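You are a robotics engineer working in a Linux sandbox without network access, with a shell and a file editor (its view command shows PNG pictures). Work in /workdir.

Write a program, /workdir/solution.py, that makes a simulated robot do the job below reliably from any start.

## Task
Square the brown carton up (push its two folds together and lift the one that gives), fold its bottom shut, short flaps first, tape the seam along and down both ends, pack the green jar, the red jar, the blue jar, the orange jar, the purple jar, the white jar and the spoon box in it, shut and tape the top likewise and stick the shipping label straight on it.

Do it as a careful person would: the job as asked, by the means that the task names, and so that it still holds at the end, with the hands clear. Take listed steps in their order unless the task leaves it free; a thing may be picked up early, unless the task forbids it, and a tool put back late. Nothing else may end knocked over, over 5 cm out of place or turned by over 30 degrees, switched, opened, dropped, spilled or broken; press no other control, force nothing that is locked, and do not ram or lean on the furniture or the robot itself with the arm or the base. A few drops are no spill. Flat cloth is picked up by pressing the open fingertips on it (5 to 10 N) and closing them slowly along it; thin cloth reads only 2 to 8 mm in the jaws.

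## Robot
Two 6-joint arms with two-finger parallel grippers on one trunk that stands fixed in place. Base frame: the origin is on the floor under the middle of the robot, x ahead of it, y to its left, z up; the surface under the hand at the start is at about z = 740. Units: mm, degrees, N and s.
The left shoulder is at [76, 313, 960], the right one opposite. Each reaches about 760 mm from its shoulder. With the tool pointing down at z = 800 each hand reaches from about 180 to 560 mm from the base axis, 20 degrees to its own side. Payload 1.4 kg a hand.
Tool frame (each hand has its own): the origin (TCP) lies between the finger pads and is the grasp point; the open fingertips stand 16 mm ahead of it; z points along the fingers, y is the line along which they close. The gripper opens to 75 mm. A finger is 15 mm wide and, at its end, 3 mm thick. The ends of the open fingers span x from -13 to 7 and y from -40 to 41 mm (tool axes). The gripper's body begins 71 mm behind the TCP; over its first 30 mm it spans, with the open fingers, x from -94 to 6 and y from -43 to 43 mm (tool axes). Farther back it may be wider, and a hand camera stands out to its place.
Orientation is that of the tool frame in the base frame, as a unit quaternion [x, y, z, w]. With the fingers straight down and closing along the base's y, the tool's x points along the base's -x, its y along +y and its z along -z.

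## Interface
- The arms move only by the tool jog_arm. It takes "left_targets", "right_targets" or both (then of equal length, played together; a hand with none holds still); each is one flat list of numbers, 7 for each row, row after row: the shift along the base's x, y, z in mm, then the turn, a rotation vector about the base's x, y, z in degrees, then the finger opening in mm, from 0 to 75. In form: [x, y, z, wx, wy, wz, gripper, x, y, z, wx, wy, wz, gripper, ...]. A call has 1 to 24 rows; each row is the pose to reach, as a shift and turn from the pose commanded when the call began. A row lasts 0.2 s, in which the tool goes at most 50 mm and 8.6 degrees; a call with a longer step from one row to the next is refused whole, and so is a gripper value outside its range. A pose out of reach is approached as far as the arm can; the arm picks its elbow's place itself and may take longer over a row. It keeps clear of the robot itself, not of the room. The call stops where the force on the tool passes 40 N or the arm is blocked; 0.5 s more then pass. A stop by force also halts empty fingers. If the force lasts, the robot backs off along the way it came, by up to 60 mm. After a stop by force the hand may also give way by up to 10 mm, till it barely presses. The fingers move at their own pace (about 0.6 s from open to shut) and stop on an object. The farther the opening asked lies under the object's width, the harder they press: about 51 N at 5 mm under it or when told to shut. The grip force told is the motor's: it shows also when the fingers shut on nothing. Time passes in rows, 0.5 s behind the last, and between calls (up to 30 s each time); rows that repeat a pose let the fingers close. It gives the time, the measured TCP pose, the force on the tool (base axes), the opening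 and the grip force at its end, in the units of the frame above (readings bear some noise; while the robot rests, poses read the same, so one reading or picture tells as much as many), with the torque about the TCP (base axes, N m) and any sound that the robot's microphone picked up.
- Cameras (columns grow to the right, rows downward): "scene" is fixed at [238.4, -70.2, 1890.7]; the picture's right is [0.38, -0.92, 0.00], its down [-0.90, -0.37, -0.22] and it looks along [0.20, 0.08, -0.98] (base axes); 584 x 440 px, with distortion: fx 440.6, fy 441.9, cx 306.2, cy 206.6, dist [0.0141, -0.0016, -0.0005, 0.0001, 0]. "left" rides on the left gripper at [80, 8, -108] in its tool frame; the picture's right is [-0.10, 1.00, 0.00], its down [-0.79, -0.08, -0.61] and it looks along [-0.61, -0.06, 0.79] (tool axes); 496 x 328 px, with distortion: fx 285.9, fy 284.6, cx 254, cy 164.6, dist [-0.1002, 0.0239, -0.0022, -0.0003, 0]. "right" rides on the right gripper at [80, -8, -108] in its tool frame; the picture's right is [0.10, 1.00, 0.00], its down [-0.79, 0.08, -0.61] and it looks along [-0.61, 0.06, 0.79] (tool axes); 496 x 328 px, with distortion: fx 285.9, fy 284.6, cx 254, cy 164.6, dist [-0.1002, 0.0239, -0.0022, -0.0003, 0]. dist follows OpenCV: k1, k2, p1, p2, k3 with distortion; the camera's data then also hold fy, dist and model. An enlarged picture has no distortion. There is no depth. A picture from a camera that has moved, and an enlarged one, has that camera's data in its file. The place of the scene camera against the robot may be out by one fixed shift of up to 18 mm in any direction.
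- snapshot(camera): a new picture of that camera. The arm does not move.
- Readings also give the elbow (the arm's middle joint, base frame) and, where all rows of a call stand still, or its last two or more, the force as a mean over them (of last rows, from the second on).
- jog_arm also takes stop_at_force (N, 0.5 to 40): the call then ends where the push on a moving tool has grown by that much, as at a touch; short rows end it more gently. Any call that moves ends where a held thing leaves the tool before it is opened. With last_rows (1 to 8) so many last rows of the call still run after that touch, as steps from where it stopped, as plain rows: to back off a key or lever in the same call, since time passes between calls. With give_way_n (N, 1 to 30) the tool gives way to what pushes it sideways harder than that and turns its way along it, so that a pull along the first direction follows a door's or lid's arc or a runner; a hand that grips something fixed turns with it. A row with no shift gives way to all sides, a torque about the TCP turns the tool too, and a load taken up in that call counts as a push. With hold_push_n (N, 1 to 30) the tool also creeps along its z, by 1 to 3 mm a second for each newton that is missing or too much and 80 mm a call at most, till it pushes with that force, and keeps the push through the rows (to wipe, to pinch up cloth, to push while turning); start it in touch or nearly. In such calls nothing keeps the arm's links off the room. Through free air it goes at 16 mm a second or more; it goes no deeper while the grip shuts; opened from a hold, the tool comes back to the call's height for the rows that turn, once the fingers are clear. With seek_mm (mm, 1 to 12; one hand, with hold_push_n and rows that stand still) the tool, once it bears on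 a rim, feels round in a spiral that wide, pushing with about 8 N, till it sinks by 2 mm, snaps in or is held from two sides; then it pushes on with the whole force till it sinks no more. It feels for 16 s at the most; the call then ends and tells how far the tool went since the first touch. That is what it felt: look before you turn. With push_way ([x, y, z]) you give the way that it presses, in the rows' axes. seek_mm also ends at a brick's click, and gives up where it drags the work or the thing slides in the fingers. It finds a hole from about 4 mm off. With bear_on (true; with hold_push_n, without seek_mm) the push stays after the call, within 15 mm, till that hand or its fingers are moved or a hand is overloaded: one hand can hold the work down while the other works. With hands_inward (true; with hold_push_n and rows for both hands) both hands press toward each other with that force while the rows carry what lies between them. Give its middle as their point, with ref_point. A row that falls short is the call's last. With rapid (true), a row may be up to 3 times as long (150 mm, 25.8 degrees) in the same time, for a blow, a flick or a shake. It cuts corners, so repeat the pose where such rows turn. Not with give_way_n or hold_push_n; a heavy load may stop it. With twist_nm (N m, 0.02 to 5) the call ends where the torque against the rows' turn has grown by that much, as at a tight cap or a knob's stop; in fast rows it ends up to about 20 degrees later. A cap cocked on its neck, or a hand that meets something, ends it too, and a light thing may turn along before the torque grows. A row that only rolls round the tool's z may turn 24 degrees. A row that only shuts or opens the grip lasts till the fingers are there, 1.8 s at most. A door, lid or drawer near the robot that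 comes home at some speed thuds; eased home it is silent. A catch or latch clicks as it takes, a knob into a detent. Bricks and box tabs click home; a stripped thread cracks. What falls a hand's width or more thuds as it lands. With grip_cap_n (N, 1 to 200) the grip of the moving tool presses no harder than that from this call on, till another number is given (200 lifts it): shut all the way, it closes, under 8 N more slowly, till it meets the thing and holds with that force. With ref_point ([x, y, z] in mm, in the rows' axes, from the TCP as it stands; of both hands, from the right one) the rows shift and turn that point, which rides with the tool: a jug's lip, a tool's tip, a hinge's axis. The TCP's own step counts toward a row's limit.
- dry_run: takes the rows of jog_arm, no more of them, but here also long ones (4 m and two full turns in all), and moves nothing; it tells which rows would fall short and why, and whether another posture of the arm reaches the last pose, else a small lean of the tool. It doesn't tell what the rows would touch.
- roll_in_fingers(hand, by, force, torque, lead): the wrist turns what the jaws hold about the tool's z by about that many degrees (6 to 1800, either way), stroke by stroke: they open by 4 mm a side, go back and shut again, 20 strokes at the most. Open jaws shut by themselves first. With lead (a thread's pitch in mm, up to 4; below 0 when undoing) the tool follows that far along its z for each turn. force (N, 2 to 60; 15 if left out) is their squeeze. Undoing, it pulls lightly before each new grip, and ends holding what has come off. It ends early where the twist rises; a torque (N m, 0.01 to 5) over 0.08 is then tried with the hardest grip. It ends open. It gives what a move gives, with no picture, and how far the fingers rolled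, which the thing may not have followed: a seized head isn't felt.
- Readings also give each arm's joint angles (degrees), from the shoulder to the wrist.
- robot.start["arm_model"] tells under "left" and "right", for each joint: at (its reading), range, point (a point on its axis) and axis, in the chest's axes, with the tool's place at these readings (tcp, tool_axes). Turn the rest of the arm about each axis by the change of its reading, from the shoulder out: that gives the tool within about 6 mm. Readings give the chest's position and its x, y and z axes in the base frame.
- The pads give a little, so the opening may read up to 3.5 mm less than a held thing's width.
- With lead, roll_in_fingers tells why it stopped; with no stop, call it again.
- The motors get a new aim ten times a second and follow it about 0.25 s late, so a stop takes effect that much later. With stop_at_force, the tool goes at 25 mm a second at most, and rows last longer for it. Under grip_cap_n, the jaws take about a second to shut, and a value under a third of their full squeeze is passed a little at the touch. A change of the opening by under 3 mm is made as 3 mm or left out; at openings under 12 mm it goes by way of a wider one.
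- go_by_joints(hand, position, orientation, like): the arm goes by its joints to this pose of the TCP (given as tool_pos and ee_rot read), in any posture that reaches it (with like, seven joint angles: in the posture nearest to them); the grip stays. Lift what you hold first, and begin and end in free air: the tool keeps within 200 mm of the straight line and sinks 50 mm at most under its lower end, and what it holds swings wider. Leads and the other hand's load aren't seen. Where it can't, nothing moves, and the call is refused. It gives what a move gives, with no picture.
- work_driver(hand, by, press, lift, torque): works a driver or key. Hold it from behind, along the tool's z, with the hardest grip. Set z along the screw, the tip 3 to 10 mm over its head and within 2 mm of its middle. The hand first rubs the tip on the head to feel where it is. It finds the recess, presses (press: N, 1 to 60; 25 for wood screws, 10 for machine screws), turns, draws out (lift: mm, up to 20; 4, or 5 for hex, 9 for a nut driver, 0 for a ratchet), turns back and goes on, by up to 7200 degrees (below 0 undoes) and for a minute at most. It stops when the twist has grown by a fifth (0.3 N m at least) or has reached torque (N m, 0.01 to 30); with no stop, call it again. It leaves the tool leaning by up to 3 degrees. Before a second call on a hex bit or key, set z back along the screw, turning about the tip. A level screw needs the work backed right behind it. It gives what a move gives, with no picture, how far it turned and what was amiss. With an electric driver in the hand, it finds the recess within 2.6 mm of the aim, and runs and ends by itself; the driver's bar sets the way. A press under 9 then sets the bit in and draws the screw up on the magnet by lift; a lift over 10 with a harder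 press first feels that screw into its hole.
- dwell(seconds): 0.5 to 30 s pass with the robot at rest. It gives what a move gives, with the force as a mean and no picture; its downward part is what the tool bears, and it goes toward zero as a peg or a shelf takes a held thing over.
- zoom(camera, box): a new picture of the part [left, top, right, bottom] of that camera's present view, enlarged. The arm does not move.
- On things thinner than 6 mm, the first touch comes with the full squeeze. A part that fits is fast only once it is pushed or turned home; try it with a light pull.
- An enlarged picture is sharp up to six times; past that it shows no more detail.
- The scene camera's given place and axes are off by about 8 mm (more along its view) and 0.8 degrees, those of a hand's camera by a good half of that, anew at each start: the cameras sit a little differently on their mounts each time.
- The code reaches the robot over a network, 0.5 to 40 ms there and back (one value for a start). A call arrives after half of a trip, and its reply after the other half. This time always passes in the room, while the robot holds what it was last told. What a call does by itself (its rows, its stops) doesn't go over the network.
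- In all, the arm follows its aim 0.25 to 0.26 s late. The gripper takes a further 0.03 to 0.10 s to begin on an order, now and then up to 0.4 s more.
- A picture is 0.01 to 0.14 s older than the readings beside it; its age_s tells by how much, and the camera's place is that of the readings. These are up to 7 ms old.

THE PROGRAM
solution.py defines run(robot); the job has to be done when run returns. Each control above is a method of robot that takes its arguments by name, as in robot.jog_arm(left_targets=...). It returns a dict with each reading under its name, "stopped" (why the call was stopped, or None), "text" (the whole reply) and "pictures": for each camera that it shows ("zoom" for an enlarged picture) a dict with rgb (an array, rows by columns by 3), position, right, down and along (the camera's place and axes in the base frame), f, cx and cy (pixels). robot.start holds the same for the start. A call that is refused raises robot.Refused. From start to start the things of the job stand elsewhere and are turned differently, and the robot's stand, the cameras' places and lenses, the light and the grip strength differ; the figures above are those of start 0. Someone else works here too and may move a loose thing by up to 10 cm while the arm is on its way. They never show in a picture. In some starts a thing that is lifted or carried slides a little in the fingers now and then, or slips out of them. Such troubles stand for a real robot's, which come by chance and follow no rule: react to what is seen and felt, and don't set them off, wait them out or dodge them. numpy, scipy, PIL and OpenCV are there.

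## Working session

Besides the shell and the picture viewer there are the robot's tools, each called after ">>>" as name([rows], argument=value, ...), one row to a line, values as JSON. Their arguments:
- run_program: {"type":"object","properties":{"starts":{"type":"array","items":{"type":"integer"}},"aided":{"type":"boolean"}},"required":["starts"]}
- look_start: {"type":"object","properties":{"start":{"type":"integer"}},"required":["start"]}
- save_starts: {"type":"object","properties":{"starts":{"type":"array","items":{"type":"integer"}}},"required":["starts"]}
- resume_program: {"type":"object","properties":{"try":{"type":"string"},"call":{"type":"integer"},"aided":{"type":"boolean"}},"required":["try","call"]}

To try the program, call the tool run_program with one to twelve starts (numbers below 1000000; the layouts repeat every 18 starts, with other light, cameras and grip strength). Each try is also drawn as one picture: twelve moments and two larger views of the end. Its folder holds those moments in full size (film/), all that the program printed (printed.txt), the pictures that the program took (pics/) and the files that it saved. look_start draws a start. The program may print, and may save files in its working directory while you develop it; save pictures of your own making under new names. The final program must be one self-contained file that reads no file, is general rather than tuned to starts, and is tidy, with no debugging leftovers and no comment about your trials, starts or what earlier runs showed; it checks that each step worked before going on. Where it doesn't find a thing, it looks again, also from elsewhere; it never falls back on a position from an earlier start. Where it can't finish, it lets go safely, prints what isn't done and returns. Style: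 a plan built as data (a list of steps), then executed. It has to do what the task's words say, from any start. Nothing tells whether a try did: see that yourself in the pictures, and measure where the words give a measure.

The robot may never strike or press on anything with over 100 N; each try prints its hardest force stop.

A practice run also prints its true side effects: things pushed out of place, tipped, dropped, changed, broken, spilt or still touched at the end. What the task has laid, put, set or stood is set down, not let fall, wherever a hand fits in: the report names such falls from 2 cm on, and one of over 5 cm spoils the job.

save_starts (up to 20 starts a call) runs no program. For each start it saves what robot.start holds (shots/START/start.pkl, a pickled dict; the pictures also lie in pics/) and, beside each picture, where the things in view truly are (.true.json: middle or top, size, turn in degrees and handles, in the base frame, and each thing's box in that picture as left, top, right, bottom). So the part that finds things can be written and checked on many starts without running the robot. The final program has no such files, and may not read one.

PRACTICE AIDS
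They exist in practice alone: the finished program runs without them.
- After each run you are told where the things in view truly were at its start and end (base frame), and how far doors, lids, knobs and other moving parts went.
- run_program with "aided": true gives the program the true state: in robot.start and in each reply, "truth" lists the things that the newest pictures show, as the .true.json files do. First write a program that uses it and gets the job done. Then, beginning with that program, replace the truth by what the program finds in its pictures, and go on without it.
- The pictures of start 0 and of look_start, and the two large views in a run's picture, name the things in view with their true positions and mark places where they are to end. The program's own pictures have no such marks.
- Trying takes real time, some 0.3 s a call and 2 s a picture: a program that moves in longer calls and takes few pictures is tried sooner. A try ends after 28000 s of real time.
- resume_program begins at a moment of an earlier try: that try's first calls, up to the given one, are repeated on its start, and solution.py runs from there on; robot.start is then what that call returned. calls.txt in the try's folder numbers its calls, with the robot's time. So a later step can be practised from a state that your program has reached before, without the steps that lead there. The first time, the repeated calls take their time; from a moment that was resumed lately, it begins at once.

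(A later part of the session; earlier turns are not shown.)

>>> run_program(starts=[19,21,22,27,28,29,30,31,32,33], aided=true)

```text
start 19: the program ran to its end; ended at 2043 s after 1141 calls; force stops 0; side effects: none; picture: runs/063_start19/film.png
truly, at the start (base frame, mm): brown carton middle [440.0, 66.0, 742.0], turned -81.0 degrees; green jar middle [291.0, 191.0, 768.0], turned -155.0 degrees; brown carton inside top [401.0, 60.0, 818.0], turned -81.0 degrees; red jar middle [297.0, 366.0, 768.0], turned -118.0 degrees; blue jar middle [317.0, 278.0, 768.0], turned -106.0 degrees; orange jar middle [409.0, 305.0, 768.0], turned 154.0 degrees; purple jar middle [590.0, 89.0, 768.0], turned 136.0 degrees; white jar middle [652.0, 331.0, 768.0], turned -111.0 degrees; spoon box middle [526.0, 259.0, 756.0], turned 46.0 degrees; shipping label middle [589.0, -420.0, 815.0], turned -101.0 degrees; brown carton back bottom flap middle [380.0, -95.0, 751.0], turned to 0.0 degrees (shut 90.0, open 0.0); brown carton front bottom flap middle [357.0, 54.0, 742.0], turned to 0.0 degrees (shut 90.0, open 0.0); brown carton right bottom flap middle [389.0, -129.0, 744.0], turned to -0.0 degrees (shut 90.0, open 0.0); brown carton left bottom flap middle [356.0, 89.0, 748.0], turned to 0.0 degrees (shut 90.0, open 0.0); brown carton back wall middle [463.0, -82.0, 751.0], turned to 178.0 degrees (shut 90.0, open 0.0); brown carton right wall middle [468.0, -117.0, 744.0], turned to 2.0 degrees (shut 90.0, open 0.0)
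truly, at the end (base frame, mm): brown carton middle [457.0, 7.0, 787.0], turned -35.0 degrees; shipping label middle [399.0, -86.0, 835.0], turned -125.0 degrees; red tape gun middle [472.0, -273.0, 769.0], turned 6.0 degrees; brown carton back top flap middle [395.0, -91.0, 833.0], turned to 90.3 degrees (shut 90.0, open 0.0); brown carton back wall middle [373.0, -122.0, 787.0], turned to 92.2 degrees (shut 90.0, open 0.0); brown carton right top flap middle [474.0, -101.0, 829.0], turned to 90.0 degrees (shut 90.0, open 0.0); red baby shorts middle [484.0, 520.0, 768.0], its own corners (two of the hem, then the upper outer ends) [[466.0, 465.0, 745.0], [430.0, 536.0, 745.0], [488.0, 559.0, 745.0], [520.0, 564.0, 746.0]], the middle of its top edge [475.0, 597.0, 773.0], 33% lying open; laundry basket middle [488.0, 525.0, 772.0], turned -90.0 degrees; brown carton right wall middle [506.0, -122.0, 787.0], turned to 87.8 degrees (shut 90.0, open 0.0); label feeder middle [615.0, -425.0, 777.0], turned -101.0 degrees; brown carton left top flap middle [355.0, -14.0, 829.0], turned to 90.0 degrees (shut 90.0, open 0.0); brown carton front top flap middle [435.0, -24.0, 833.0], turned to 90.2 degrees (shut 90.0, open 0.0); brown carton back bottom flap middle [395.0, -91.0, 742.0], turned to 90.0 degrees (shut 90.0, open 0.0); bearing bush middle [458.0, -610.0, 749.0], turned -90.0 degrees; brown carton left wall middle [323.0, 7.0, 787.0], turned to 87.8 degrees (shut 90.0, open 0.0); thrust washer middle [523.0, -610.0, 743.0], turned -90.0 degrees
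truly, parts that move: brown carton back bottom flap turns from 90 (shut) to 0 (open) degrees: 0 at the start, -1.5 to 90.4 on the way, 90 at the end; brown carton front bottom flap turns from 90 (shut) to 0 (open) degrees: 0 at the start, -1.5 to 90.4 on the way, 90 at the end; brown carton right bottom flap turns from 90 (shut) to 0 (open) degrees: -0 at the start, -0 to 159.5 on the way, 89.7 at the end; brown carton left bottom flap turns from 90 (shut) to 0 (open) degrees: 0 at the start, 0 to 161.1 on the way, 89.7 at the end; brown carton back wall turns from 90 (shut) to 0 (open) degrees: 178 at the start, 45 to 178 on the way, 92.2 at the end; brown carton right wall turns from 90 (shut) to 0 (open) degrees: 2 at the start, 2 to 135 on the way, 87.8 at the end; brown carton left wall turns from 90 (shut) to 0 (open) degrees: 2 at the start, 2 to 135 on the way, 87.8 at the end; brown carton left top flap turns from 90 (shut) to 0 (open) degrees: 0 at the start, -96.4 to 99.4 on the way, 90 at the end
done ['the carton has been moved', 'the flaps did not go as far as they should']

start 21: the program ran to its end; ended at 475 s after 333 calls; force stops 0; side effects: none; picture: runs/063_start21/film.png
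truly, at the start (base frame, mm): brown carton middle [267.0, 219.0, 742.0], turned -96.0 degrees; green jar middle [309.0, 398.0, 768.0], turned -144.0 degrees; brown carton inside top [227.0, 223.0, 818.0], turned -96.0 degrees; red jar middle [221.0, 419.0, 768.0], turned 1.0 degrees; blue jar middle [390.0, 338.0, 768.0], turned -163.0 degrees; orange jar middle [511.0, 254.0, 768.0], turned 48.0 degrees; purple jar middle [489.0, 92.0, 768.0], turned 45.0 degrees; white jar middle [408.0, 430.0, 768.0], turned 112.0 degrees; spoon box middle [591.0, 379.0, 756.0], turned -8.0 degrees; shipping label middle [416.0, -333.0, 815.0], turned -88.0 degrees; brown carton back wall middle [251.0, 69.0, 751.0], turned to 178.0 degrees (shut 90.0, open 0.0); brown carton back top flap middle [334.0, 60.0, 751.0], turned to 0.0 degrees (shut 90.0, open 0.0); brown carton back bottom flap middle [167.0, 79.0, 751.0], turned to 0.0 degrees (shut 90.0, open 0.0); brown carton left wall middle [270.0, 253.0, 748.0], turned to 2.0 degrees (shut 90.0, open 0.0); brown carton left bottom flap middle [191.0, 262.0, 748.0], turned to 0.0 degrees (shut 90.0, open 0.0); brown carton left top flap middle [350.0, 245.0, 748.0], turned to -0.0 degrees (shut 90.0, open 0.0)
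truly, at the end (base frame, mm): brown carton middle [258.0, 190.0, 742.0], turned -96.0 degrees; green jar middle [309.0, 398.0, 768.0], turned -144.0 degrees; brown carton inside top [218.0, 194.0, 818.0], turned -96.0 degrees; red jar middle [221.0, 419.0, 768.0], turned 1.0 degrees; blue jar middle [444.0, 300.0, 768.0], turned -103.0 degrees; orange jar middle [511.0, 254.0, 768.0], turned 48.0 degrees; purple jar middle [489.0, 92.0, 768.0], turned 45.0 degrees; white jar middle [408.0, 430.0, 768.0], turned 112.0 degrees; spoon box middle [591.0, 379.0, 756.0], turned -8.0 degrees; shipping label middle [416.0, -333.0, 815.0], turned -88.0 degrees; label feeder middle [442.0, -332.0, 777.0], turned -88.0 degrees; brown carton left top flap middle [341.0, 217.0, 748.0], turned to 0.4 degrees (shut 90.0, open 0.0); red tape gun middle [360.0, -172.0, 769.0], turned 6.0 degrees; brown carton left wall middle [261.0, 225.0, 748.0], turned to 2.0 degrees (shut 90.0, open 0.0); thrust washer middle [423.0, -510.0, 743.0], turned -90.0 degrees; brown carton front top flap middle [341.0, 182.0, 742.0], turned to 0.0 degrees (shut 90.0, open 0.0)
truly, parts that move: brown carton back wall turns from 90 (shut) to 0 (open) degrees: 178 at the start, 177.8 to 178 on the way, 178 at the end; brown carton back top flap turns from 90 (shut) to 0 (open) degrees: 0 at the start, -1 to 0 on the way, -0.9 at the end; brown carton back bottom flap turns from 90 (shut) to 0 (open) degrees: 0 at the start, 0 to 0.4 on the way, 0.4 at the end; brown carton left wall turns from 90 (shut) to 0 (open) degrees: 2 at the start, 2 to 2.2 on the way, 2 at the end; brown carton left bottom flap turns from 90 (shut) to 0 (open) degrees: 0 at the start, -0.1 to 0 on the way, -0.1 at the end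; brown carton left top flap turns from 90 (shut) to 0 (open) degrees: -0 at the start, -0 to 0.4 on the way, 0.4 at the end; brown carton front bottom flap turns from 90 (shut) to 0 (open) degrees: 0 at the start, 0 to 0.5 on the way, 0.5 at the end; brown carton front top flap turns from 90 (shut) to 0 (open) degrees: -0 at the start, -0 to -0 on the way, 0 at the end
FAILED 3 square the carton up ['the left camera cannot get there', 'the left camera cannot get there', 'the left camera cannot get there', 'the left camera cannot get there']

start 22: the program ran to its end; ended at 1060 s after 603 calls; force stops 0; side effects: none; picture: runs/063_start22/film.png
truly, at the start (base frame, mm): brown carton middle [415.0, 54.0, 742.0], turned -78.0 degrees; green jar middle [485.0, 230.0, 768.0], turned -31.0 degrees; brown carton inside top [377.0, 46.0, 818.0], turned -78.0 degrees; red jar middle [351.0, 425.0, 768.0], turned -67.0 degrees; blue jar middle [574.0, 292.0, 768.0], turned 163.0 degrees; orange jar middle [773.0, 245.0, 768.0], turned 43.0 degrees; purple jar middle [373.0, 234.0, 768.0], turned -100.0 degrees; white jar middle [450.0, 319.0, 768.0], turned 18.0 degrees; spoon box middle [664.0, 230.0, 756.0], turned -86.0 degrees; shipping label middle [673.0, -431.0, 815.0], turned -95.0 degrees; brown carton back bottom flap middle [365.0, -110.0, 751.0], turned to 0.0 degrees (shut 90.0, open 0.0); brown carton front bottom flap middle [334.0, 37.0, 742.0], turned to 0.0 degrees (shut 90.0, open 0.0); brown carton left bottom flap middle [330.0, 72.0, 748.0], turned to 0.0 degrees (shut 90.0, open 0.0); brown carton back wall middle [447.0, -92.0, 751.0], turned to 178.0 degrees (shut 90.0, open 0.0); brown carton left wall middle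 [408.0, 89.0, 748.0], turned to 2.0 degrees (shut 90.0, open 0.0); brown carton left top flap middle [486.0, 105.0, 748.0], turned to 0.0 degrees (shut 90.0, open 0.0)
truly, at the end (base frame, mm): brown carton middle [460.0, 36.0, 787.0], turned -92.0 degrees; green jar middle [485.0, 230.0, 768.0], turned -31.0 degrees; brown carton inside top [384.0, 39.0, 748.0], turned -92.0 degrees; red jar middle [351.0, 425.0, 768.0], turned -67.0 degrees; blue jar middle [574.0, 292.0, 768.0], turned 163.0 degrees; orange jar middle [773.0, 245.0, 768.0], turned 43.0 degrees; purple jar middle [347.0, 331.0, 768.0], turned -97.0 degrees; white jar middle [450.0, 319.0, 768.0], turned 18.0 degrees; spoon box middle [664.0, 230.0, 756.0], turned -86.0 degrees; shipping label middle [673.0, -431.0, 815.0], turned -95.0 degrees; brown carton left top flap middle [387.0, 177.0, 854.0], turned to -49.6 degrees (shut 90.0, open 0.0); brown carton left wall middle [388.0, 148.0, 787.0], turned to 87.5 degrees (shut 90.0, open 0.0); brown carton front top flap middle [460.0, 36.0, 871.0], turned to 0.4 degrees (shut 90.0, open 0.0); brown carton left bottom flap middle [388.0, 110.0, 746.0], turned to 89.9 degrees (shut 90.0, open 0.0); brown carton front bottom flap middle [422.0, 38.0, 742.0], turned to 90.2 degrees (shut 90.0, open 0.0); brown carton back top flap middle [307.0, 36.0, 871.0], turned to 0.7 degrees (shut 90.0, open 0.0)
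truly, parts that move: brown carton back bottom flap turns from 90 (shut) to 0 (open) degrees: 0 at the start, -1.4 to 90.3 on the way, 90.2 at the end; brown carton front bottom flap turns from 90 (shut) to 0 (open) degrees: 0 at the start, -1.5 to 90.3 on the way, 90.2 at the end; brown carton left bottom flap turns from 90 (shut) to 0 (open) degrees: 0 at the start, 0 to 160.4 on the way, 89.9 at the end; brown carton back wall turns from 90 (shut) to 0 (open) degrees: 178 at the start, 45 to 178 on the way, 92.5 at the end; brown carton left wall turns from 90 (shut) to 0 (open) degrees: 2 at the start, 2 to 135 on the way, 87.5 at the end; brown carton left top flap turns from 90 (shut) to 0 (open) degrees: 0 at the start, -92.9 to 0 on the way, -49.6 at the end; brown carton front top flap turns from 90 (shut) to 0 (open) degrees: 0 at the start, -0.4 to 0.5 on the way, 0.4 at the end; brown carton back top flap turns from 90 (shut) to 0 (open) degrees: 0 at the start, 0 to 0.7 on the way, 0.7 at the end
FAILED 9 pack the green jar ['the green jar is no longer where it was', 'the green jar is no longer where it was', 'the green jar is no longer where it was', 'the green jar is no longer where it was']

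start 27: the program ran to its end; ended at 2094 s after 1097 calls; force stops 0; side effects: none; picture: runs/063_start27/film.png
truly, at the start (base frame, mm): brown carton middle [430.0, 155.0, 742.0], turned -76.0 degrees; green jar middle [324.0, 321.0, 768.0], turned 72.0 degrees; brown carton inside top [392.0, 145.0, 818.0], turned -76.0 degrees; red jar middle [364.0, 442.0, 768.0], turned -91.0 degrees; blue jar middle [466.0, 333.0, 768.0], turned 164.0 degrees; orange jar middle [647.0, 453.0, 768.0], turned -46.0 degrees; purple jar middle [616.0, 215.0, 768.0], turned 99.0 degrees; white jar middle [474.0, 458.0, 768.0], turned -22.0 degrees; spoon box middle [549.0, 390.0, 756.0], turned -81.0 degrees; shipping label middle [564.0, -332.0, 815.0], turned -83.0 degrees; brown carton back bottom flap middle [386.0, -11.0, 751.0], turned to 0.0 degrees (shut 90.0, open 0.0); brown carton right bottom flap middle [398.0, -44.0, 744.0], turned to -0.0 degrees (shut 90.0, open 0.0); brown carton front bottom flap middle [349.0, 134.0, 742.0], turned to 0.0 degrees (shut 90.0, open 0.0); brown carton left bottom flap middle [344.0, 169.0, 748.0], turned to 0.0 degrees (shut 90.0, open 0.0); brown carton back wall middle [467.0, 10.0, 751.0], turned to 178.0 degrees (shut 90.0, open 0.0); brown carton left wall middle [421.0, 189.0, 748.0], turned to 2.0 degrees (shut 90.0, open 0.0)
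truly, at the end (base frame, mm): brown carton middle [453.0, 137.0, 787.0], turned -22.0 degrees; shipping label middle [411.0, 38.0, 835.0], turned 69.0 degrees; brown carton left top flap middle [358.0, 93.0, 829.0], turned to 90.0 degrees (shut 90.0, open 0.0); brown carton front top flap middle [439.0, 102.0, 833.0], turned to 90.2 degrees (shut 90.0, open 0.0); red tape gun middle [424.0, -173.0, 769.0], turned -1.0 degrees; bearing bush middle [458.0, -510.0, 749.0], turned -90.0 degrees; brown carton left wall middle [323.0, 106.0, 787.0], turned to 88.1 degrees (shut 90.0, open 0.0); label feeder middle [590.0, -329.0, 777.0], turned -83.0 degrees; thrust washer middle [523.0, -510.0, 743.0], turned -90.0 degrees; thumb nut middle [453.0, -580.0, 747.0], turned -90.0 degrees; brown carton back top flap middle [414.0, 28.0, 833.0], turned to 90.3 degrees (shut 90.0, open 0.0); brown carton right top flap middle [495.0, 37.0, 829.0], turned to 90.0 degrees (shut 90.0, open 0.0); red baby shorts middle [484.0, 620.0, 768.0], its own corners (two of the hem, then the upper outer ends) [[466.0, 565.0, 745.0], [430.0, 636.0, 745.0], [488.0, 659.0, 745.0], [520.0, 664.0, 746.0]], the middle of its top edge [475.0, 697.0, 773.0], 33% lying open; thumb nut middle [518.0, -580.0, 747.0], turned -90.0 degrees; laundry basket middle [488.0, 625.0, 772.0], turned -90.0 degrees; brown carton back wall middle [400.0, -7.0, 787.0], turned to 91.9 degrees (shut 90.0, open 0.0)
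truly, parts that move: brown carton back bottom flap turns from 90 (shut) to 0 (open) degrees: 0 at the start, -1.5 to 90.4 on the way, 90 at the end; brown carton right bottom flap turns from 90 (shut) to 0 (open) degrees: -0 at the start, -0 to 157.1 on the way, 89.7 at the end; brown carton front bottom flap turns from 90 (shut) to 0 (open) degrees: 0 at the start, -1.4 to 90.4 on the way, 90 at the end; brown carton left bottom flap turns from 90 (shut) to 0 (open) degrees: 0 at the start, 0 to 161.5 on the way, 89.7 at the end; brown carton back wall turns from 90 (shut) to 0 (open) degrees: 178 at the start, 45 to 178 on the way, 91.9 at the end; brown carton left wall turns from 90 (shut) to 0 (open) degrees: 2 at the start, 2 to 135 on the way, 88.1 at the end; brown carton left top flap turns from 90 (shut) to 0 (open) degrees: 0 at the start, -94.9 to 91.3 on the way, 90 at the end; brown carton front top flap turns from 90 (shut) to 0 (open) degrees: 0 at the start, -1.5 to 90.3 on the way, 90.2 at the end
done []

start 28: the program ran to its end; ended at 664 s after 387 calls; force stops 0; side effects: none; picture: runs/063_start28/film.png
truly, at the start (base frame, mm): brown carton middle [316.0, 127.0, 742.0], turned -95.0 degrees; green jar middle [331.0, 339.0, 768.0], turned -8.0 degrees; brown carton inside top [277.0, 130.0, 818.0], turned -95.0 degrees; red jar middle [266.0, 451.0, 768.0], turned -167.0 degrees; blue jar middle [442.0, 340.0, 768.0], turned -86.0 degrees; orange jar middle [417.0, 423.0, 768.0], turned -1.0 degrees; purple jar middle [554.0, 241.0, 768.0], turned -138.0 degrees; white jar middle [535.0, 364.0, 768.0], turned -43.0 degrees; spoon box middle [647.0, 368.0, 756.0], turned 48.0 degrees; shipping label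 middle [472.0, -327.0, 815.0], turned -93.0 degrees; brown carton back wall middle [302.0, -23.0, 751.0], turned to 178.0 degrees (shut 90.0, open 0.0); brown carton back bottom flap middle [219.0, -15.0, 751.0], turned to 0.0 degrees (shut 90.0, open 0.0); brown carton front bottom flap middle [233.0, 135.0, 742.0], turned to 0.0 degrees (shut 90.0, open 0.0); brown carton back top flap middle [386.0, -31.0, 751.0], turned to 0.0 degrees (shut 90.0, open 0.0); brown carton left wall middle [320.0, 162.0, 748.0], turned to 2.0 degrees (shut 90.0, open 0.0); brown carton left bottom flap middle [240.0, 169.0, 748.0], turned to 0.0 degrees (shut 90.0, open 0.0)
truly, at the end (base frame, mm): brown carton middle [167.0, 41.0, 857.0], turned -90.0 degrees; green jar middle [331.0, 339.0, 768.0], turned -8.0 degrees; brown carton inside top [242.0, 41.0, 899.0], turned -90.0 degrees; red jar middle [266.0, 451.0, 768.0], turned -167.0 degrees; blue jar middle [442.0, 340.0, 768.0], turned -86.0 degrees; orange jar middle [417.0, 423.0, 768.0], turned -1.0 degrees; purple jar middle [554.0, 241.0, 768.0], turned -138.0 degrees; white jar middle [535.0, 364.0, 768.0], turned -43.0 degrees; spoon box middle [647.0, 368.0, 756.0], turned 48.0 degrees; shipping label middle [472.0, -327.0, 815.0], turned -93.0 degrees; brown carton left bottom flap middle [242.0, 152.0, 939.0], turned to -0.0 degrees (shut 90.0, open 0.0); brown carton left wall middle [244.0, 152.0, 859.0], turned to 89.5 degrees (shut 90.0, open 0.0); brown carton right bottom flap middle [240.0, -72.0, 939.0], turned to -0.0 degrees (shut 90.0, open 0.0); label feeder middle [498.0, -328.0, 777.0], turned -93.0 degrees; brown carton back bottom flap middle [317.0, 39.0, 945.0], turned to 0.1 degrees (shut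 90.0, open 0.0); bearing bush middle [408.0, -510.0, 749.0], turned -90.0 degrees
truly, parts that move: brown carton back wall turns from 90 (shut) to 0 (open) degrees: 178 at the start, 45 to 178 on the way, 90.5 at the end; brown carton back bottom flap turns from 90 (shut) to 0 (open) degrees: 0 at the start, 0 to 0.1 on the way, 0.1 at the end; brown carton front bottom flap turns from 90 (shut) to 0 (open) degrees: 0 at the start, -0.1 to 0.1 on the way, -0.1 at the end; brown carton back top flap turns from 90 (shut) to 0 (open) degrees: 0 at the start, 0 to 0.2 on the way, 0.2 at the end; brown carton left wall turns from 90 (shut) to 0 (open) degrees: 2 at the start, 2 to 135 on the way, 89.5 at the end; brown carton left bottom flap turns from 90 (shut) to 0 (open) degrees: 0 at the start, 0 to 0 on the way, -0 at the end; brown carton left top flap turns from 90 (shut) to 0 (open) degrees: 0 at the start, -0.1 to 0 on the way, -0.1 at the end; brown carton front top flap turns from 90 (shut) to 0 (open) degrees: 0 at the start, 0 to 0 on the way, 0 at the end
FAILED 4 stand it bottom up ['the left camera cannot get there', 'the left camera cannot get there', 'the left camera cannot get there', 'the left camera cannot get there']

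start 29: the program ran to its end; ended at 1218 s after 632 calls; force stops 0; side effects: none; picture: runs/063_start29/film.png
truly, at the start (base frame, mm): brown carton middle [453.0, 146.0, 742.0], turned -67.0 degrees; green jar middle [368.0, 428.0, 768.0], turned 82.0 degrees; brown carton inside top [417.0, 130.0, 818.0], turned -67.0 degrees; red jar middle [291.0, 497.0, 768.0], turned -23.0 degrees; blue jar middle [498.0, 322.0, 768.0], turned 129.0 degrees; orange jar middle [393.0, 333.0, 768.0], turned 56.0 degrees; purple jar middle [644.0, 96.0, 768.0], turned 82.0 degrees; white jar middle [545.0, 448.0, 768.0], turned 82.0 degrees; spoon box middle [594.0, 217.0, 756.0], turned 111.0 degrees; shipping label middle [577.0, -328.0, 815.0], turned -94.0 degrees; bearing bush middle [458.0, -510.0, 749.0], turned -90.0 degrees; thumb nut middle [453.0, -580.0, 747.0], turned -90.0 degrees; label feeder middle [602.0, -329.0, 777.0], turned -94.0 degrees; red tape gun middle [511.0, -177.0, 769.0], turned 1.0 degrees; thumb nut middle [518.0, -580.0, 747.0], turned -90.0 degrees; red baby shorts middle [484.0, 620.0, 768.0], its own corners (two of the hem, then the upper outer ends) [[466.0, 565.0, 745.0], [430.0, 636.0, 745.0], [488.0, 659.0, 745.0], [520.0, 664.0, 746.0]], the middle of its top edge [475.0, 697.0, 773.0], 33% lying open
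truly, at the end (base frame, mm): brown carton middle [518.0, 134.0, 787.0], turned -83.0 degrees; green jar middle [397.0, 202.0, 775.0], turned 61.0 degrees; brown carton inside top [442.0, 124.0, 748.0], turned -83.0 degrees; red jar middle [460.0, 207.0, 775.0], turned -166.0 degrees; blue jar middle [498.0, 322.0, 768.0], turned 129.0 degrees; orange jar middle [393.0, 333.0, 768.0], turned 56.0 degrees; purple jar middle [644.0, 96.0, 768.0], turned 82.0 degrees; white jar middle [545.0, 448.0, 768.0], turned 82.0 degrees; spoon box middle [594.0, 217.0, 756.0], turned 111.0 degrees; shipping label middle [577.0, -328.0, 815.0], turned -94.0 degrees; brown carton left top flap middle [423.0, 262.0, 854.0], turned to -50.2 degrees (shut 90.0, open 0.0); brown carton left wall middle [427.0, 233.0, 787.0], turned to 88.4 degrees (shut 90.0, open 0.0); brown carton front top flap middle [518.0, 134.0, 871.0], turned to -0.5 degrees (shut 90.0, open 0.0); brown carton left bottom flap middle [433.0, 195.0, 746.0], turned to 89.9 degrees (shut 90.0, open 0.0); brown carton front bottom flap middle [480.0, 129.0, 742.0], turned to 90.3 degrees (shut 90.0, open 0.0); brown carton back top flap middle [365.0, 110.0, 871.0], turned to -1.5 degrees (shut 90.0, open 0.0)
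truly, parts that move: brown carton left wall turns from 90 (shut) to 0 (open) degrees: 2 at the start, 2 to 135 on the way, 88.4 at the end; brown carton left bottom flap turns from 90 (shut) to 0 (open) degrees: 0 at the start, 0 to 163.4 on the way, 89.9 at the end; brown carton left top flap turns from 90 (shut) to 0 (open) degrees: 0 at the start, -94.3 to 0 on the way, -50.2 at the end; brown carton front bottom flap turns from 90 (shut) to 0 (open) degrees: 0 at the start, -1.4 to 90.4 on the way, 90.3 at the end; brown carton front top flap turns from 90 (shut) to 0 (open) degrees: 0 at the start, -0.5 to 1.3 on the way, -0.5 at the end; brown carton back bottom flap turns from 90 (shut) to 0 (open) degrees: 0 at the start, -1.5 to 90.4 on the way, 90.1 at the end; brown carton right bottom flap turns from 90 (shut) to 0 (open) degrees: -0 at the start, -0 to 157.3 on the way, 90 at the end; brown carton back wall turns from 90 (shut) to 0 (open) degrees: 178 at the start, 45 to 178 on the way, 91.6 at the end
FAILED 11 pack the blue jar ['the blue jar is no longer where it was', 'the blue jar is no longer where it was', 'the blue jar is no longer where it was', 'the blue jar is no longer where it was']

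start 30: the program ran to its end; ended at 2140 s after 1163 calls; force stops 0; side effects: none; picture: runs/063_start30/film.png
truly, at the start (base frame, mm): brown carton middle [392.0, 55.0, 742.0], turned -91.0 degrees; green jar middle [242.0, 281.0, 768.0], turned -9.0 degrees; brown carton inside top [352.0, 56.0, 818.0], turned -91.0 degrees; red jar middle [318.0, 309.0, 768.0], turned 19.0 degrees; blue jar middle [263.0, 205.0, 768.0], turned 50.0 degrees; orange jar middle [417.0, 376.0, 768.0], turned 3.0 degrees; purple jar middle [585.0, 290.0, 768.0], turned 18.0 degrees; white jar middle [468.0, 223.0, 768.0], turned -79.0 degrees; spoon box middle [567.0, 22.0, 756.0], turned 92.0 degrees; shipping label middle [518.0, -425.0, 815.0], turned -92.0 degrees; red tape gun middle [421.0, -273.0, 769.0], turned -2.0 degrees; red baby shorts middle [434.0, 520.0, 768.0], its own corners (two of the hem, then the upper outer ends) [[416.0, 465.0, 745.0], [380.0, 536.0, 745.0], [438.0, 559.0, 745.0], [470.0, 564.0, 746.0]], the middle of its top edge [425.0, 597.0, 773.0], 33% lying open; laundry basket middle [438.0, 525.0, 772.0], turned -90.0 degrees; label feeder middle [544.0, -426.0, 777.0], turned -92.0 degrees; brown carton left bottom flap middle [313.0, 92.0, 748.0], turned to 0.0 degrees (shut 90.0, open 0.0); brown carton left wall middle [393.0, 90.0, 748.0], turned to 2.0 degrees (shut 90.0, open 0.0)
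truly, at the end (base frame, mm): brown carton middle [466.0, 25.0, 787.0], turned -34.0 degrees; shipping label middle [444.0, -15.0, 835.0], turned 56.0 degrees; red tape gun middle [424.0, -276.0, 769.0], turned -1.0 degrees; red baby shorts middle [434.0, 520.0, 768.0], its own corners (two of the hem, then the upper outer ends) [[416.0, 465.0, 745.0], [380.0, 536.0, 745.0], [438.0, 559.0, 745.0], [470.0, 564.0, 746.0]], the middle of its top edge [425.0, 597.0, 773.0], 33% lying open; label feeder middle [544.0, -426.0, 777.0], turned -92.0 degrees; laundry basket middle [438.0, 525.0, 772.0], turned -90.0 degrees; brown carton back top flap middle [404.0, -72.0, 833.0], turned to 90.0 degrees (shut 90.0, open 0.0); brown carton back wall middle [382.0, -104.0, 787.0], turned to 91.0 degrees (shut 90.0, open 0.0); brown carton right top flap middle [485.0, -81.0, 829.0], turned to 89.9 degrees (shut 90.0, open 0.0); bearing bush middle [408.0, -610.0, 749.0], turned -90.0 degrees; brown carton right wall middle [517.0, -102.0, 787.0], turned to 89.0 degrees (shut 90.0, open 0.0); brown carton left top flap middle [363.0, 2.0, 829.0], turned to 89.9 degrees (shut 90.0, open 0.0); brown carton left wall middle [331.0, 23.0, 787.0], turned to 89.0 degrees (shut 90.0, open 0.0); brown carton front top flap middle [445.0, -7.0, 833.0], turned to 90.3 degrees (shut 90.0, open 0.0); thrust washer middle [473.0, -610.0, 743.0], turned -90.0 degrees; thumb nut middle [403.0, -680.0, 747.0], turned -90.0 degrees
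truly, parts that move: brown carton left bottom flap turns from 90 (shut) to 0 (open) degrees: 0 at the start, 0 to 160.1 on the way, 89.7 at the end; brown carton left wall turns from 90 (shut) to 0 (open) degrees: 2 at the start, 2 to 135 on the way, 89 at the end; brown carton left top flap turns from 90 (shut) to 0 (open) degrees: 0 at the start, -91.9 to 97 on the way, 89.9 at the end; brown carton right bottom flap turns from 90 (shut) to 0 (open) degrees: -0 at the start, -0 to 163.3 on the way, 89.7 at the end; brown carton right wall turns from 90 (shut) to 0 (open) degrees: 2 at the start, 2 to 91.5 on the way, 89 at the end; brown carton front bottom flap turns from 90 (shut) to 0 (open) degrees: 0 at the start, -1.5 to 90.5 on the way, 90 at the end; brown carton back bottom flap turns from 90 (shut) to 0 (open) degrees: 0 at the start, -1.5 to 90.4 on the way, 90 at the end; brown carton back wall turns from 90 (shut) to 0 (open) degrees: 178 at the start, 45 to 178 on the way, 91 at the end
done ['something is in the way of the orange jar', 'the carton has been moved', 'the tape did not stick']

start 31: the program ran to its end; ended at 1717 s after 901 calls; force stops 0; side effects: none; picture: runs/063_start31/film.png
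truly, at the start (base frame, mm): brown carton middle [357.0, 172.0, 742.0], turned -88.0 degrees; green jar middle [201.0, 251.0, 768.0], turned 60.0 degrees; brown carton inside top [317.0, 171.0, 818.0], turned -88.0 degrees; red jar middle [261.0, 429.0, 768.0], turned -62.0 degrees; blue jar middle [375.0, 325.0, 768.0], turned 179.0 degrees; orange jar middle [367.0, 439.0, 768.0], turned 46.0 degrees; purple jar middle [505.0, 313.0, 768.0], turned -39.0 degrees; white jar middle [453.0, 397.0, 768.0], turned 16.0 degrees; spoon box middle [625.0, 370.0, 756.0], turned 102.0 degrees; shipping label middle [414.0, -335.0, 815.0], turned -92.0 degrees; brown carton back bottom flap middle [277.0, 20.0, 751.0], turned to 0.0 degrees (shut 90.0, open 0.0); brown carton back wall middle [361.0, 22.0, 751.0], turned to 178.0 degrees (shut 90.0, open 0.0); brown carton left wall middle [356.0, 207.0, 748.0], turned to 2.0 degrees (shut 90.0, open 0.0); brown carton left bottom flap middle [276.0, 205.0, 748.0], turned to 0.0 degrees (shut 90.0, open 0.0); brown carton back top flap middle [445.0, 24.0, 751.0], turned to 0.0 degrees (shut 90.0, open 0.0); brown carton front bottom flap middle [273.0, 170.0, 742.0], turned to 0.0 degrees (shut 90.0, open 0.0)
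truly, at the end (base frame, mm): brown carton middle [455.0, -4.0, 742.0], turned -64.0 degrees; green jar middle [393.0, 273.0, 768.0], turned 0.0 degrees; brown carton inside top [420.0, -22.0, 818.0], turned -64.0 degrees; red jar middle [261.0, 429.0, 768.0], turned -62.0 degrees; blue jar middle [321.0, 348.0, 768.0], turned 179.0 degrees; orange jar middle [367.0, 439.0, 768.0], turned 46.0 degrees; purple jar middle [505.0, 313.0, 768.0], turned -39.0 degrees; white jar middle [453.0, 397.0, 768.0], turned 16.0 degrees; spoon box middle [625.0, 370.0, 756.0], turned 102.0 degrees; shipping label middle [414.0, -335.0, 815.0], turned -92.0 degrees; label feeder middle [440.0, -336.0, 777.0], turned -92.0 degrees; red tape gun middle [302.0, -196.0, 769.0], turned 78.0 degrees; brown carton left top flap middle [477.0, 133.0, 819.0], turned to -0.0 degrees (shut 90.0, open 0.0); bearing bush middle [408.0, -510.0, 749.0], turned -90.0 degrees; brown carton left wall middle [405.0, 98.0, 819.0], turned to 91.7 degrees (shut 90.0, open 0.0); brown carton right bottom flap middle [449.0, -87.0, 817.0], turned to 89.9 degrees (shut 90.0, open 0.0)
truly, parts that move: brown carton back bottom flap turns from 90 (shut) to 0 (open) degrees: 0 at the start, 0 to 90.4 on the way, 90 at the end; brown carton back wall turns from 90 (shut) to 0 (open) degrees: 178 at the start, 45 to 178 on the way, 88.3 at the end; brown carton left wall turns from 90 (shut) to 0 (open) degrees: 2 at the start, 2 to 135 on the way, 91.7 at the end; brown carton left bottom flap turns from 90 (shut) to 0 (open) degrees: 0 at the start, 0 to 158.5 on the way, 89.9 at the end; brown carton back top flap turns from 90 (shut) to 0 (open) degrees: 0 at the start, 0 to 2.1 on the way, 1.6 at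 the end; brown carton front bottom flap turns from 90 (shut) to 0 (open) degrees: 0 at the start, 0 to 90.4 on the way, 90.2 at the end; brown carton left top flap turns from 90 (shut) to 0 (open) degrees: 0 at the start, 0 to 0 on the way, -0 at the end; brown carton front top flap turns from 90 (shut) to 0 (open) degrees: 0 at the start, -0.8 to 0.2 on the way, -0.5 at the end
FAILED 8 spread the short top flaps ['the flaps did not go as far as they should', 'the carton is not to be seen', 'the carton is not to be seen', 'the carton is not to be seen']

start 32: the program ran to its end; ended at 1015 s after 592 calls; force stops 0; side effects: carton front bottom is still touched; tape gun is still touched; picture: runs/063_start32/film.png
truly, at the start (base frame, mm): brown carton middle [518.0, 53.0, 742.0], turned -90.0 degrees; green jar middle [374.0, 224.0, 768.0], turned -52.0 degrees; brown carton inside top [479.0, 53.0, 818.0], turned -90.0 degrees; red jar middle [458.0, 225.0, 768.0], turned 3.0 degrees; blue jar middle [702.0, 64.0, 768.0], turned 65.0 degrees; orange jar middle [780.0, 287.0, 768.0], turned -125.0 degrees; purple jar middle [577.0, 264.0, 768.0], turned -51.0 degrees; white jar middle [679.0, 214.0, 768.0], turned -2.0 degrees; spoon box middle [703.0, 315.0, 756.0], turned 92.0 degrees; shipping label middle [549.0, -434.0, 815.0], turned -85.0 degrees; brown carton back bottom flap middle [434.0, -96.0, 751.0], turned to 0.0 degrees (shut 90.0, open 0.0); brown carton left bottom flap middle [439.0, 89.0, 748.0], turned to 0.0 degrees (shut 90.0, open 0.0); brown carton right bottom flap middle [438.0, -132.0, 744.0], turned to -0.0 degrees (shut 90.0, open 0.0); brown carton front bottom flap middle [435.0, 54.0, 742.0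], turned to 0.0 degrees (shut 90.0, open 0.0); brown carton left wall middle [519.0, 88.0, 748.0], turned to 2.0 degrees (shut 90.0, open 0.0); brown carton back wall middle [518.0, -97.0, 751.0], turned to 178.0 degrees (shut 90.0, open 0.0)
truly, at the end (base frame, mm): brown carton middle [464.0, -157.0, 861.0], turned -39.0 degrees; green jar middle [374.0, 224.0, 768.0], turned -52.0 degrees; brown carton inside top [513.0, -97.0, 901.0], turned -39.0 degrees; red jar middle [458.0, 225.0, 768.0], turned 3.0 degrees; blue jar middle [702.0, 64.0, 768.0], turned 65.0 degrees; orange jar middle [780.0, 287.0, 768.0], turned -125.0 degrees; purple jar middle [577.0, 264.0, 768.0], turned -51.0 degrees; white jar middle [679.0, 214.0, 768.0], turned -2.0 degrees; spoon box middle [703.0, 315.0, 756.0], turned 92.0 degrees; shipping label middle [549.0, -434.0, 815.0], turned -85.0 degrees; brown carton left bottom flap middle [457.0, -54.0, 903.0], turned to 90.0 degrees (shut 90.0, open 0.0); brown carton left wall middle [428.0, -29.0, 861.0], turned to 87.5 degrees (shut 90.0, open 0.0); red tape gun middle [456.0, -316.0, 841.0], turned 50.0 degrees; brown carton front bottom flap middle [488.0, -127.0, 907.0], turned to 90.3 degrees (shut 90.0, open 0.0); brown carton back bottom flap middle [542.0, -71.0, 907.0], turned to 90.2 degrees (shut 90.0, open 0.0); brown carton left top flap middle [428.0, -29.0, 781.0], turned to -0.0 degrees (shut 90.0, open 0.0)
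truly, parts that move: brown carton back bottom flap turns from 90 (shut) to 0 (open) degrees: 0 at the start, 0 to 90.3 on the way, 90.2 at the end; brown carton left bottom flap turns from 90 (shut) to 0 (open) degrees: 0 at the start, 0 to 161.2 on the way, 90 at the end; brown carton right bottom flap turns from 90 (shut) to 0 (open) degrees: -0 at the start, -0 to 161.7 on the way, 90.2 at the end; brown carton front bottom flap turns from 90 (shut) to 0 (open) degrees: 0 at the start, 0 to 90.3 on the way, 90.3 at the end; brown carton left wall turns from 90 (shut) to 0 (open) degrees: 2 at the start, 2 to 135 on the way, 87.5 at the end; brown carton back wall turns from 90 (shut) to 0 (open) degrees: 178 at the start, 45 to 178 on the way, 92.5 at the end; brown carton left top flap turns from 90 (shut) to 0 (open) degrees: 0 at the start, 0 to 0 on the way, -0 at the end; brown carton right wall turns from 90 (shut) to 0 (open) degrees: 2 at the start, 2 to 135 on the way, 87.5 at the end
FAILED 6 tape the bottom ['the tape does not hold the flaps shut', 'the left hand slid off the lid', 'the left hand slid off the lid', 'the left hand slid off the lid']

start 33: the program ran to its end; ended at 849 s after 512 calls; force stops 0; side effects: none; picture: runs/063_start33/film.png
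truly, at the start (base frame, mm): brown carton middle [424.0, -54.0, 742.0], turned -71.0 degrees; green jar middle [711.0, 191.0, 768.0], turned -175.0 degrees; brown carton inside top [386.0, -67.0, 818.0], turned -71.0 degrees; red jar middle [358.0, 265.0, 768.0], turned 6.0 degrees; blue jar middle [364.0, 118.0, 768.0], turned -105.0 degrees; orange jar middle [450.0, 205.0, 768.0], turned 178.0 degrees; purple jar middle [530.0, 228.0, 768.0], turned -121.0 degrees; white jar middle [541.0, 129.0, 768.0], turned 56.0 degrees; spoon box middle [637.0, 143.0, 756.0], turned 74.0 degrees; shipping label middle [590.0, -524.0, 815.0], turned -85.0 degrees; brown carton left bottom flap middle [337.0, -47.0, 748.0], turned to 0.0 degrees (shut 90.0, open 0.0); brown carton front bottom flap middle [344.0, -81.0, 742.0], turned to 0.0 degrees (shut 90.0, open 0.0); brown carton left wall middle [412.0, -21.0, 748.0], turned to 2.0 degrees (shut 90.0, open 0.0); brown carton back bottom flap middle [394.0, -223.0, 751.0], turned to 0.0 degrees (shut 90.0, open 0.0); brown carton left top flap middle [487.0, 6.0, 748.0], turned to 0.0 degrees (shut 90.0, open 0.0); brown carton front top flap middle [503.0, -26.0, 742.0], turned to 0.0 degrees (shut 90.0, open 0.0)
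truly, at the end (base frame, mm): brown carton middle [476.0, -186.0, 742.0], turned -74.0 degrees; green jar middle [711.0, 191.0, 768.0], turned -175.0 degrees; red jar middle [358.0, 265.0, 768.0], turned 6.0 degrees; blue jar middle [364.0, 118.0, 768.0], turned -105.0 degrees; orange jar middle [450.0, 205.0, 768.0], turned 178.0 degrees; purple jar middle [530.0, 228.0, 768.0], turned -121.0 degrees; white jar middle [541.0, 129.0, 768.0], turned 56.0 degrees; spoon box middle [637.0, 143.0, 756.0], turned 74.0 degrees; shipping label middle [590.0, -524.0, 815.0], turned -85.0 degrees; brown carton back bottom flap middle [395.0, -208.0, 895.0], turned to 0.0 degrees (shut 90.0, open 0.0); brown carton right bottom flap middle [429.0, -315.0, 819.0], turned to 0.2 degrees (shut 90.0, open 0.0); brown carton back wall middle [475.0, -185.0, 895.0], turned to 89.8 degrees (shut 90.0, open 0.0); brown carton right wall middle [506.0, -293.0, 819.0], turned to 90.2 degrees (shut 90.0, open 0.0); red tape gun middle [390.0, -446.0, 769.0], turned 27.0 degrees; brown carton back top flap middle [556.0, -162.0, 895.0], turned to 0.0 degrees (shut 90.0, open 0.0); brown carton front bottom flap middle [395.0, -208.0, 742.0], turned to 0.6 degrees (shut 90.0, open 0.0)
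truly, parts that move: brown carton left bottom flap turns from 90 (shut) to 0 (open) degrees: 0 at the start, 0 to 0 on the way, 0 at the end; brown carton front bottom flap turns from 90 (shut) to 0 (open) degrees: 0 at the start, 0 to 0.6 on the way, 0.6 at the end; brown carton left wall turns from 90 (shut) to 0 (open) degrees: 2 at the start, 2 to 135 on the way, 90.2 at the end; brown carton back bottom flap turns from 90 (shut) to 0 (open) degrees: 0 at the start, 0 to 0 on the way, 0 at the end; brown carton left top flap turns from 90 (shut) to 0 (open) degrees: 0 at the start, 0 to 0 on the way, 0 at the end; brown carton front top flap turns from 90 (shut) to 0 (open) degrees: 0 at the start, 0 to 0 on the way, 0 at the end; brown carton back wall turns from 90 (shut) to 0 (open) degrees: 178 at the start, 45 to 178 on the way, 89.8 at the end; brown carton back top flap turns from 90 (shut) to 0 (open) degrees: 0 at the start, 0 to 0 on the way, 0 at the end
FAILED 3 square the carton up ['the carton has been moved', 'the carton is not to be seen', 'the carton is not to be seen', 'the carton is not to be seen']
```

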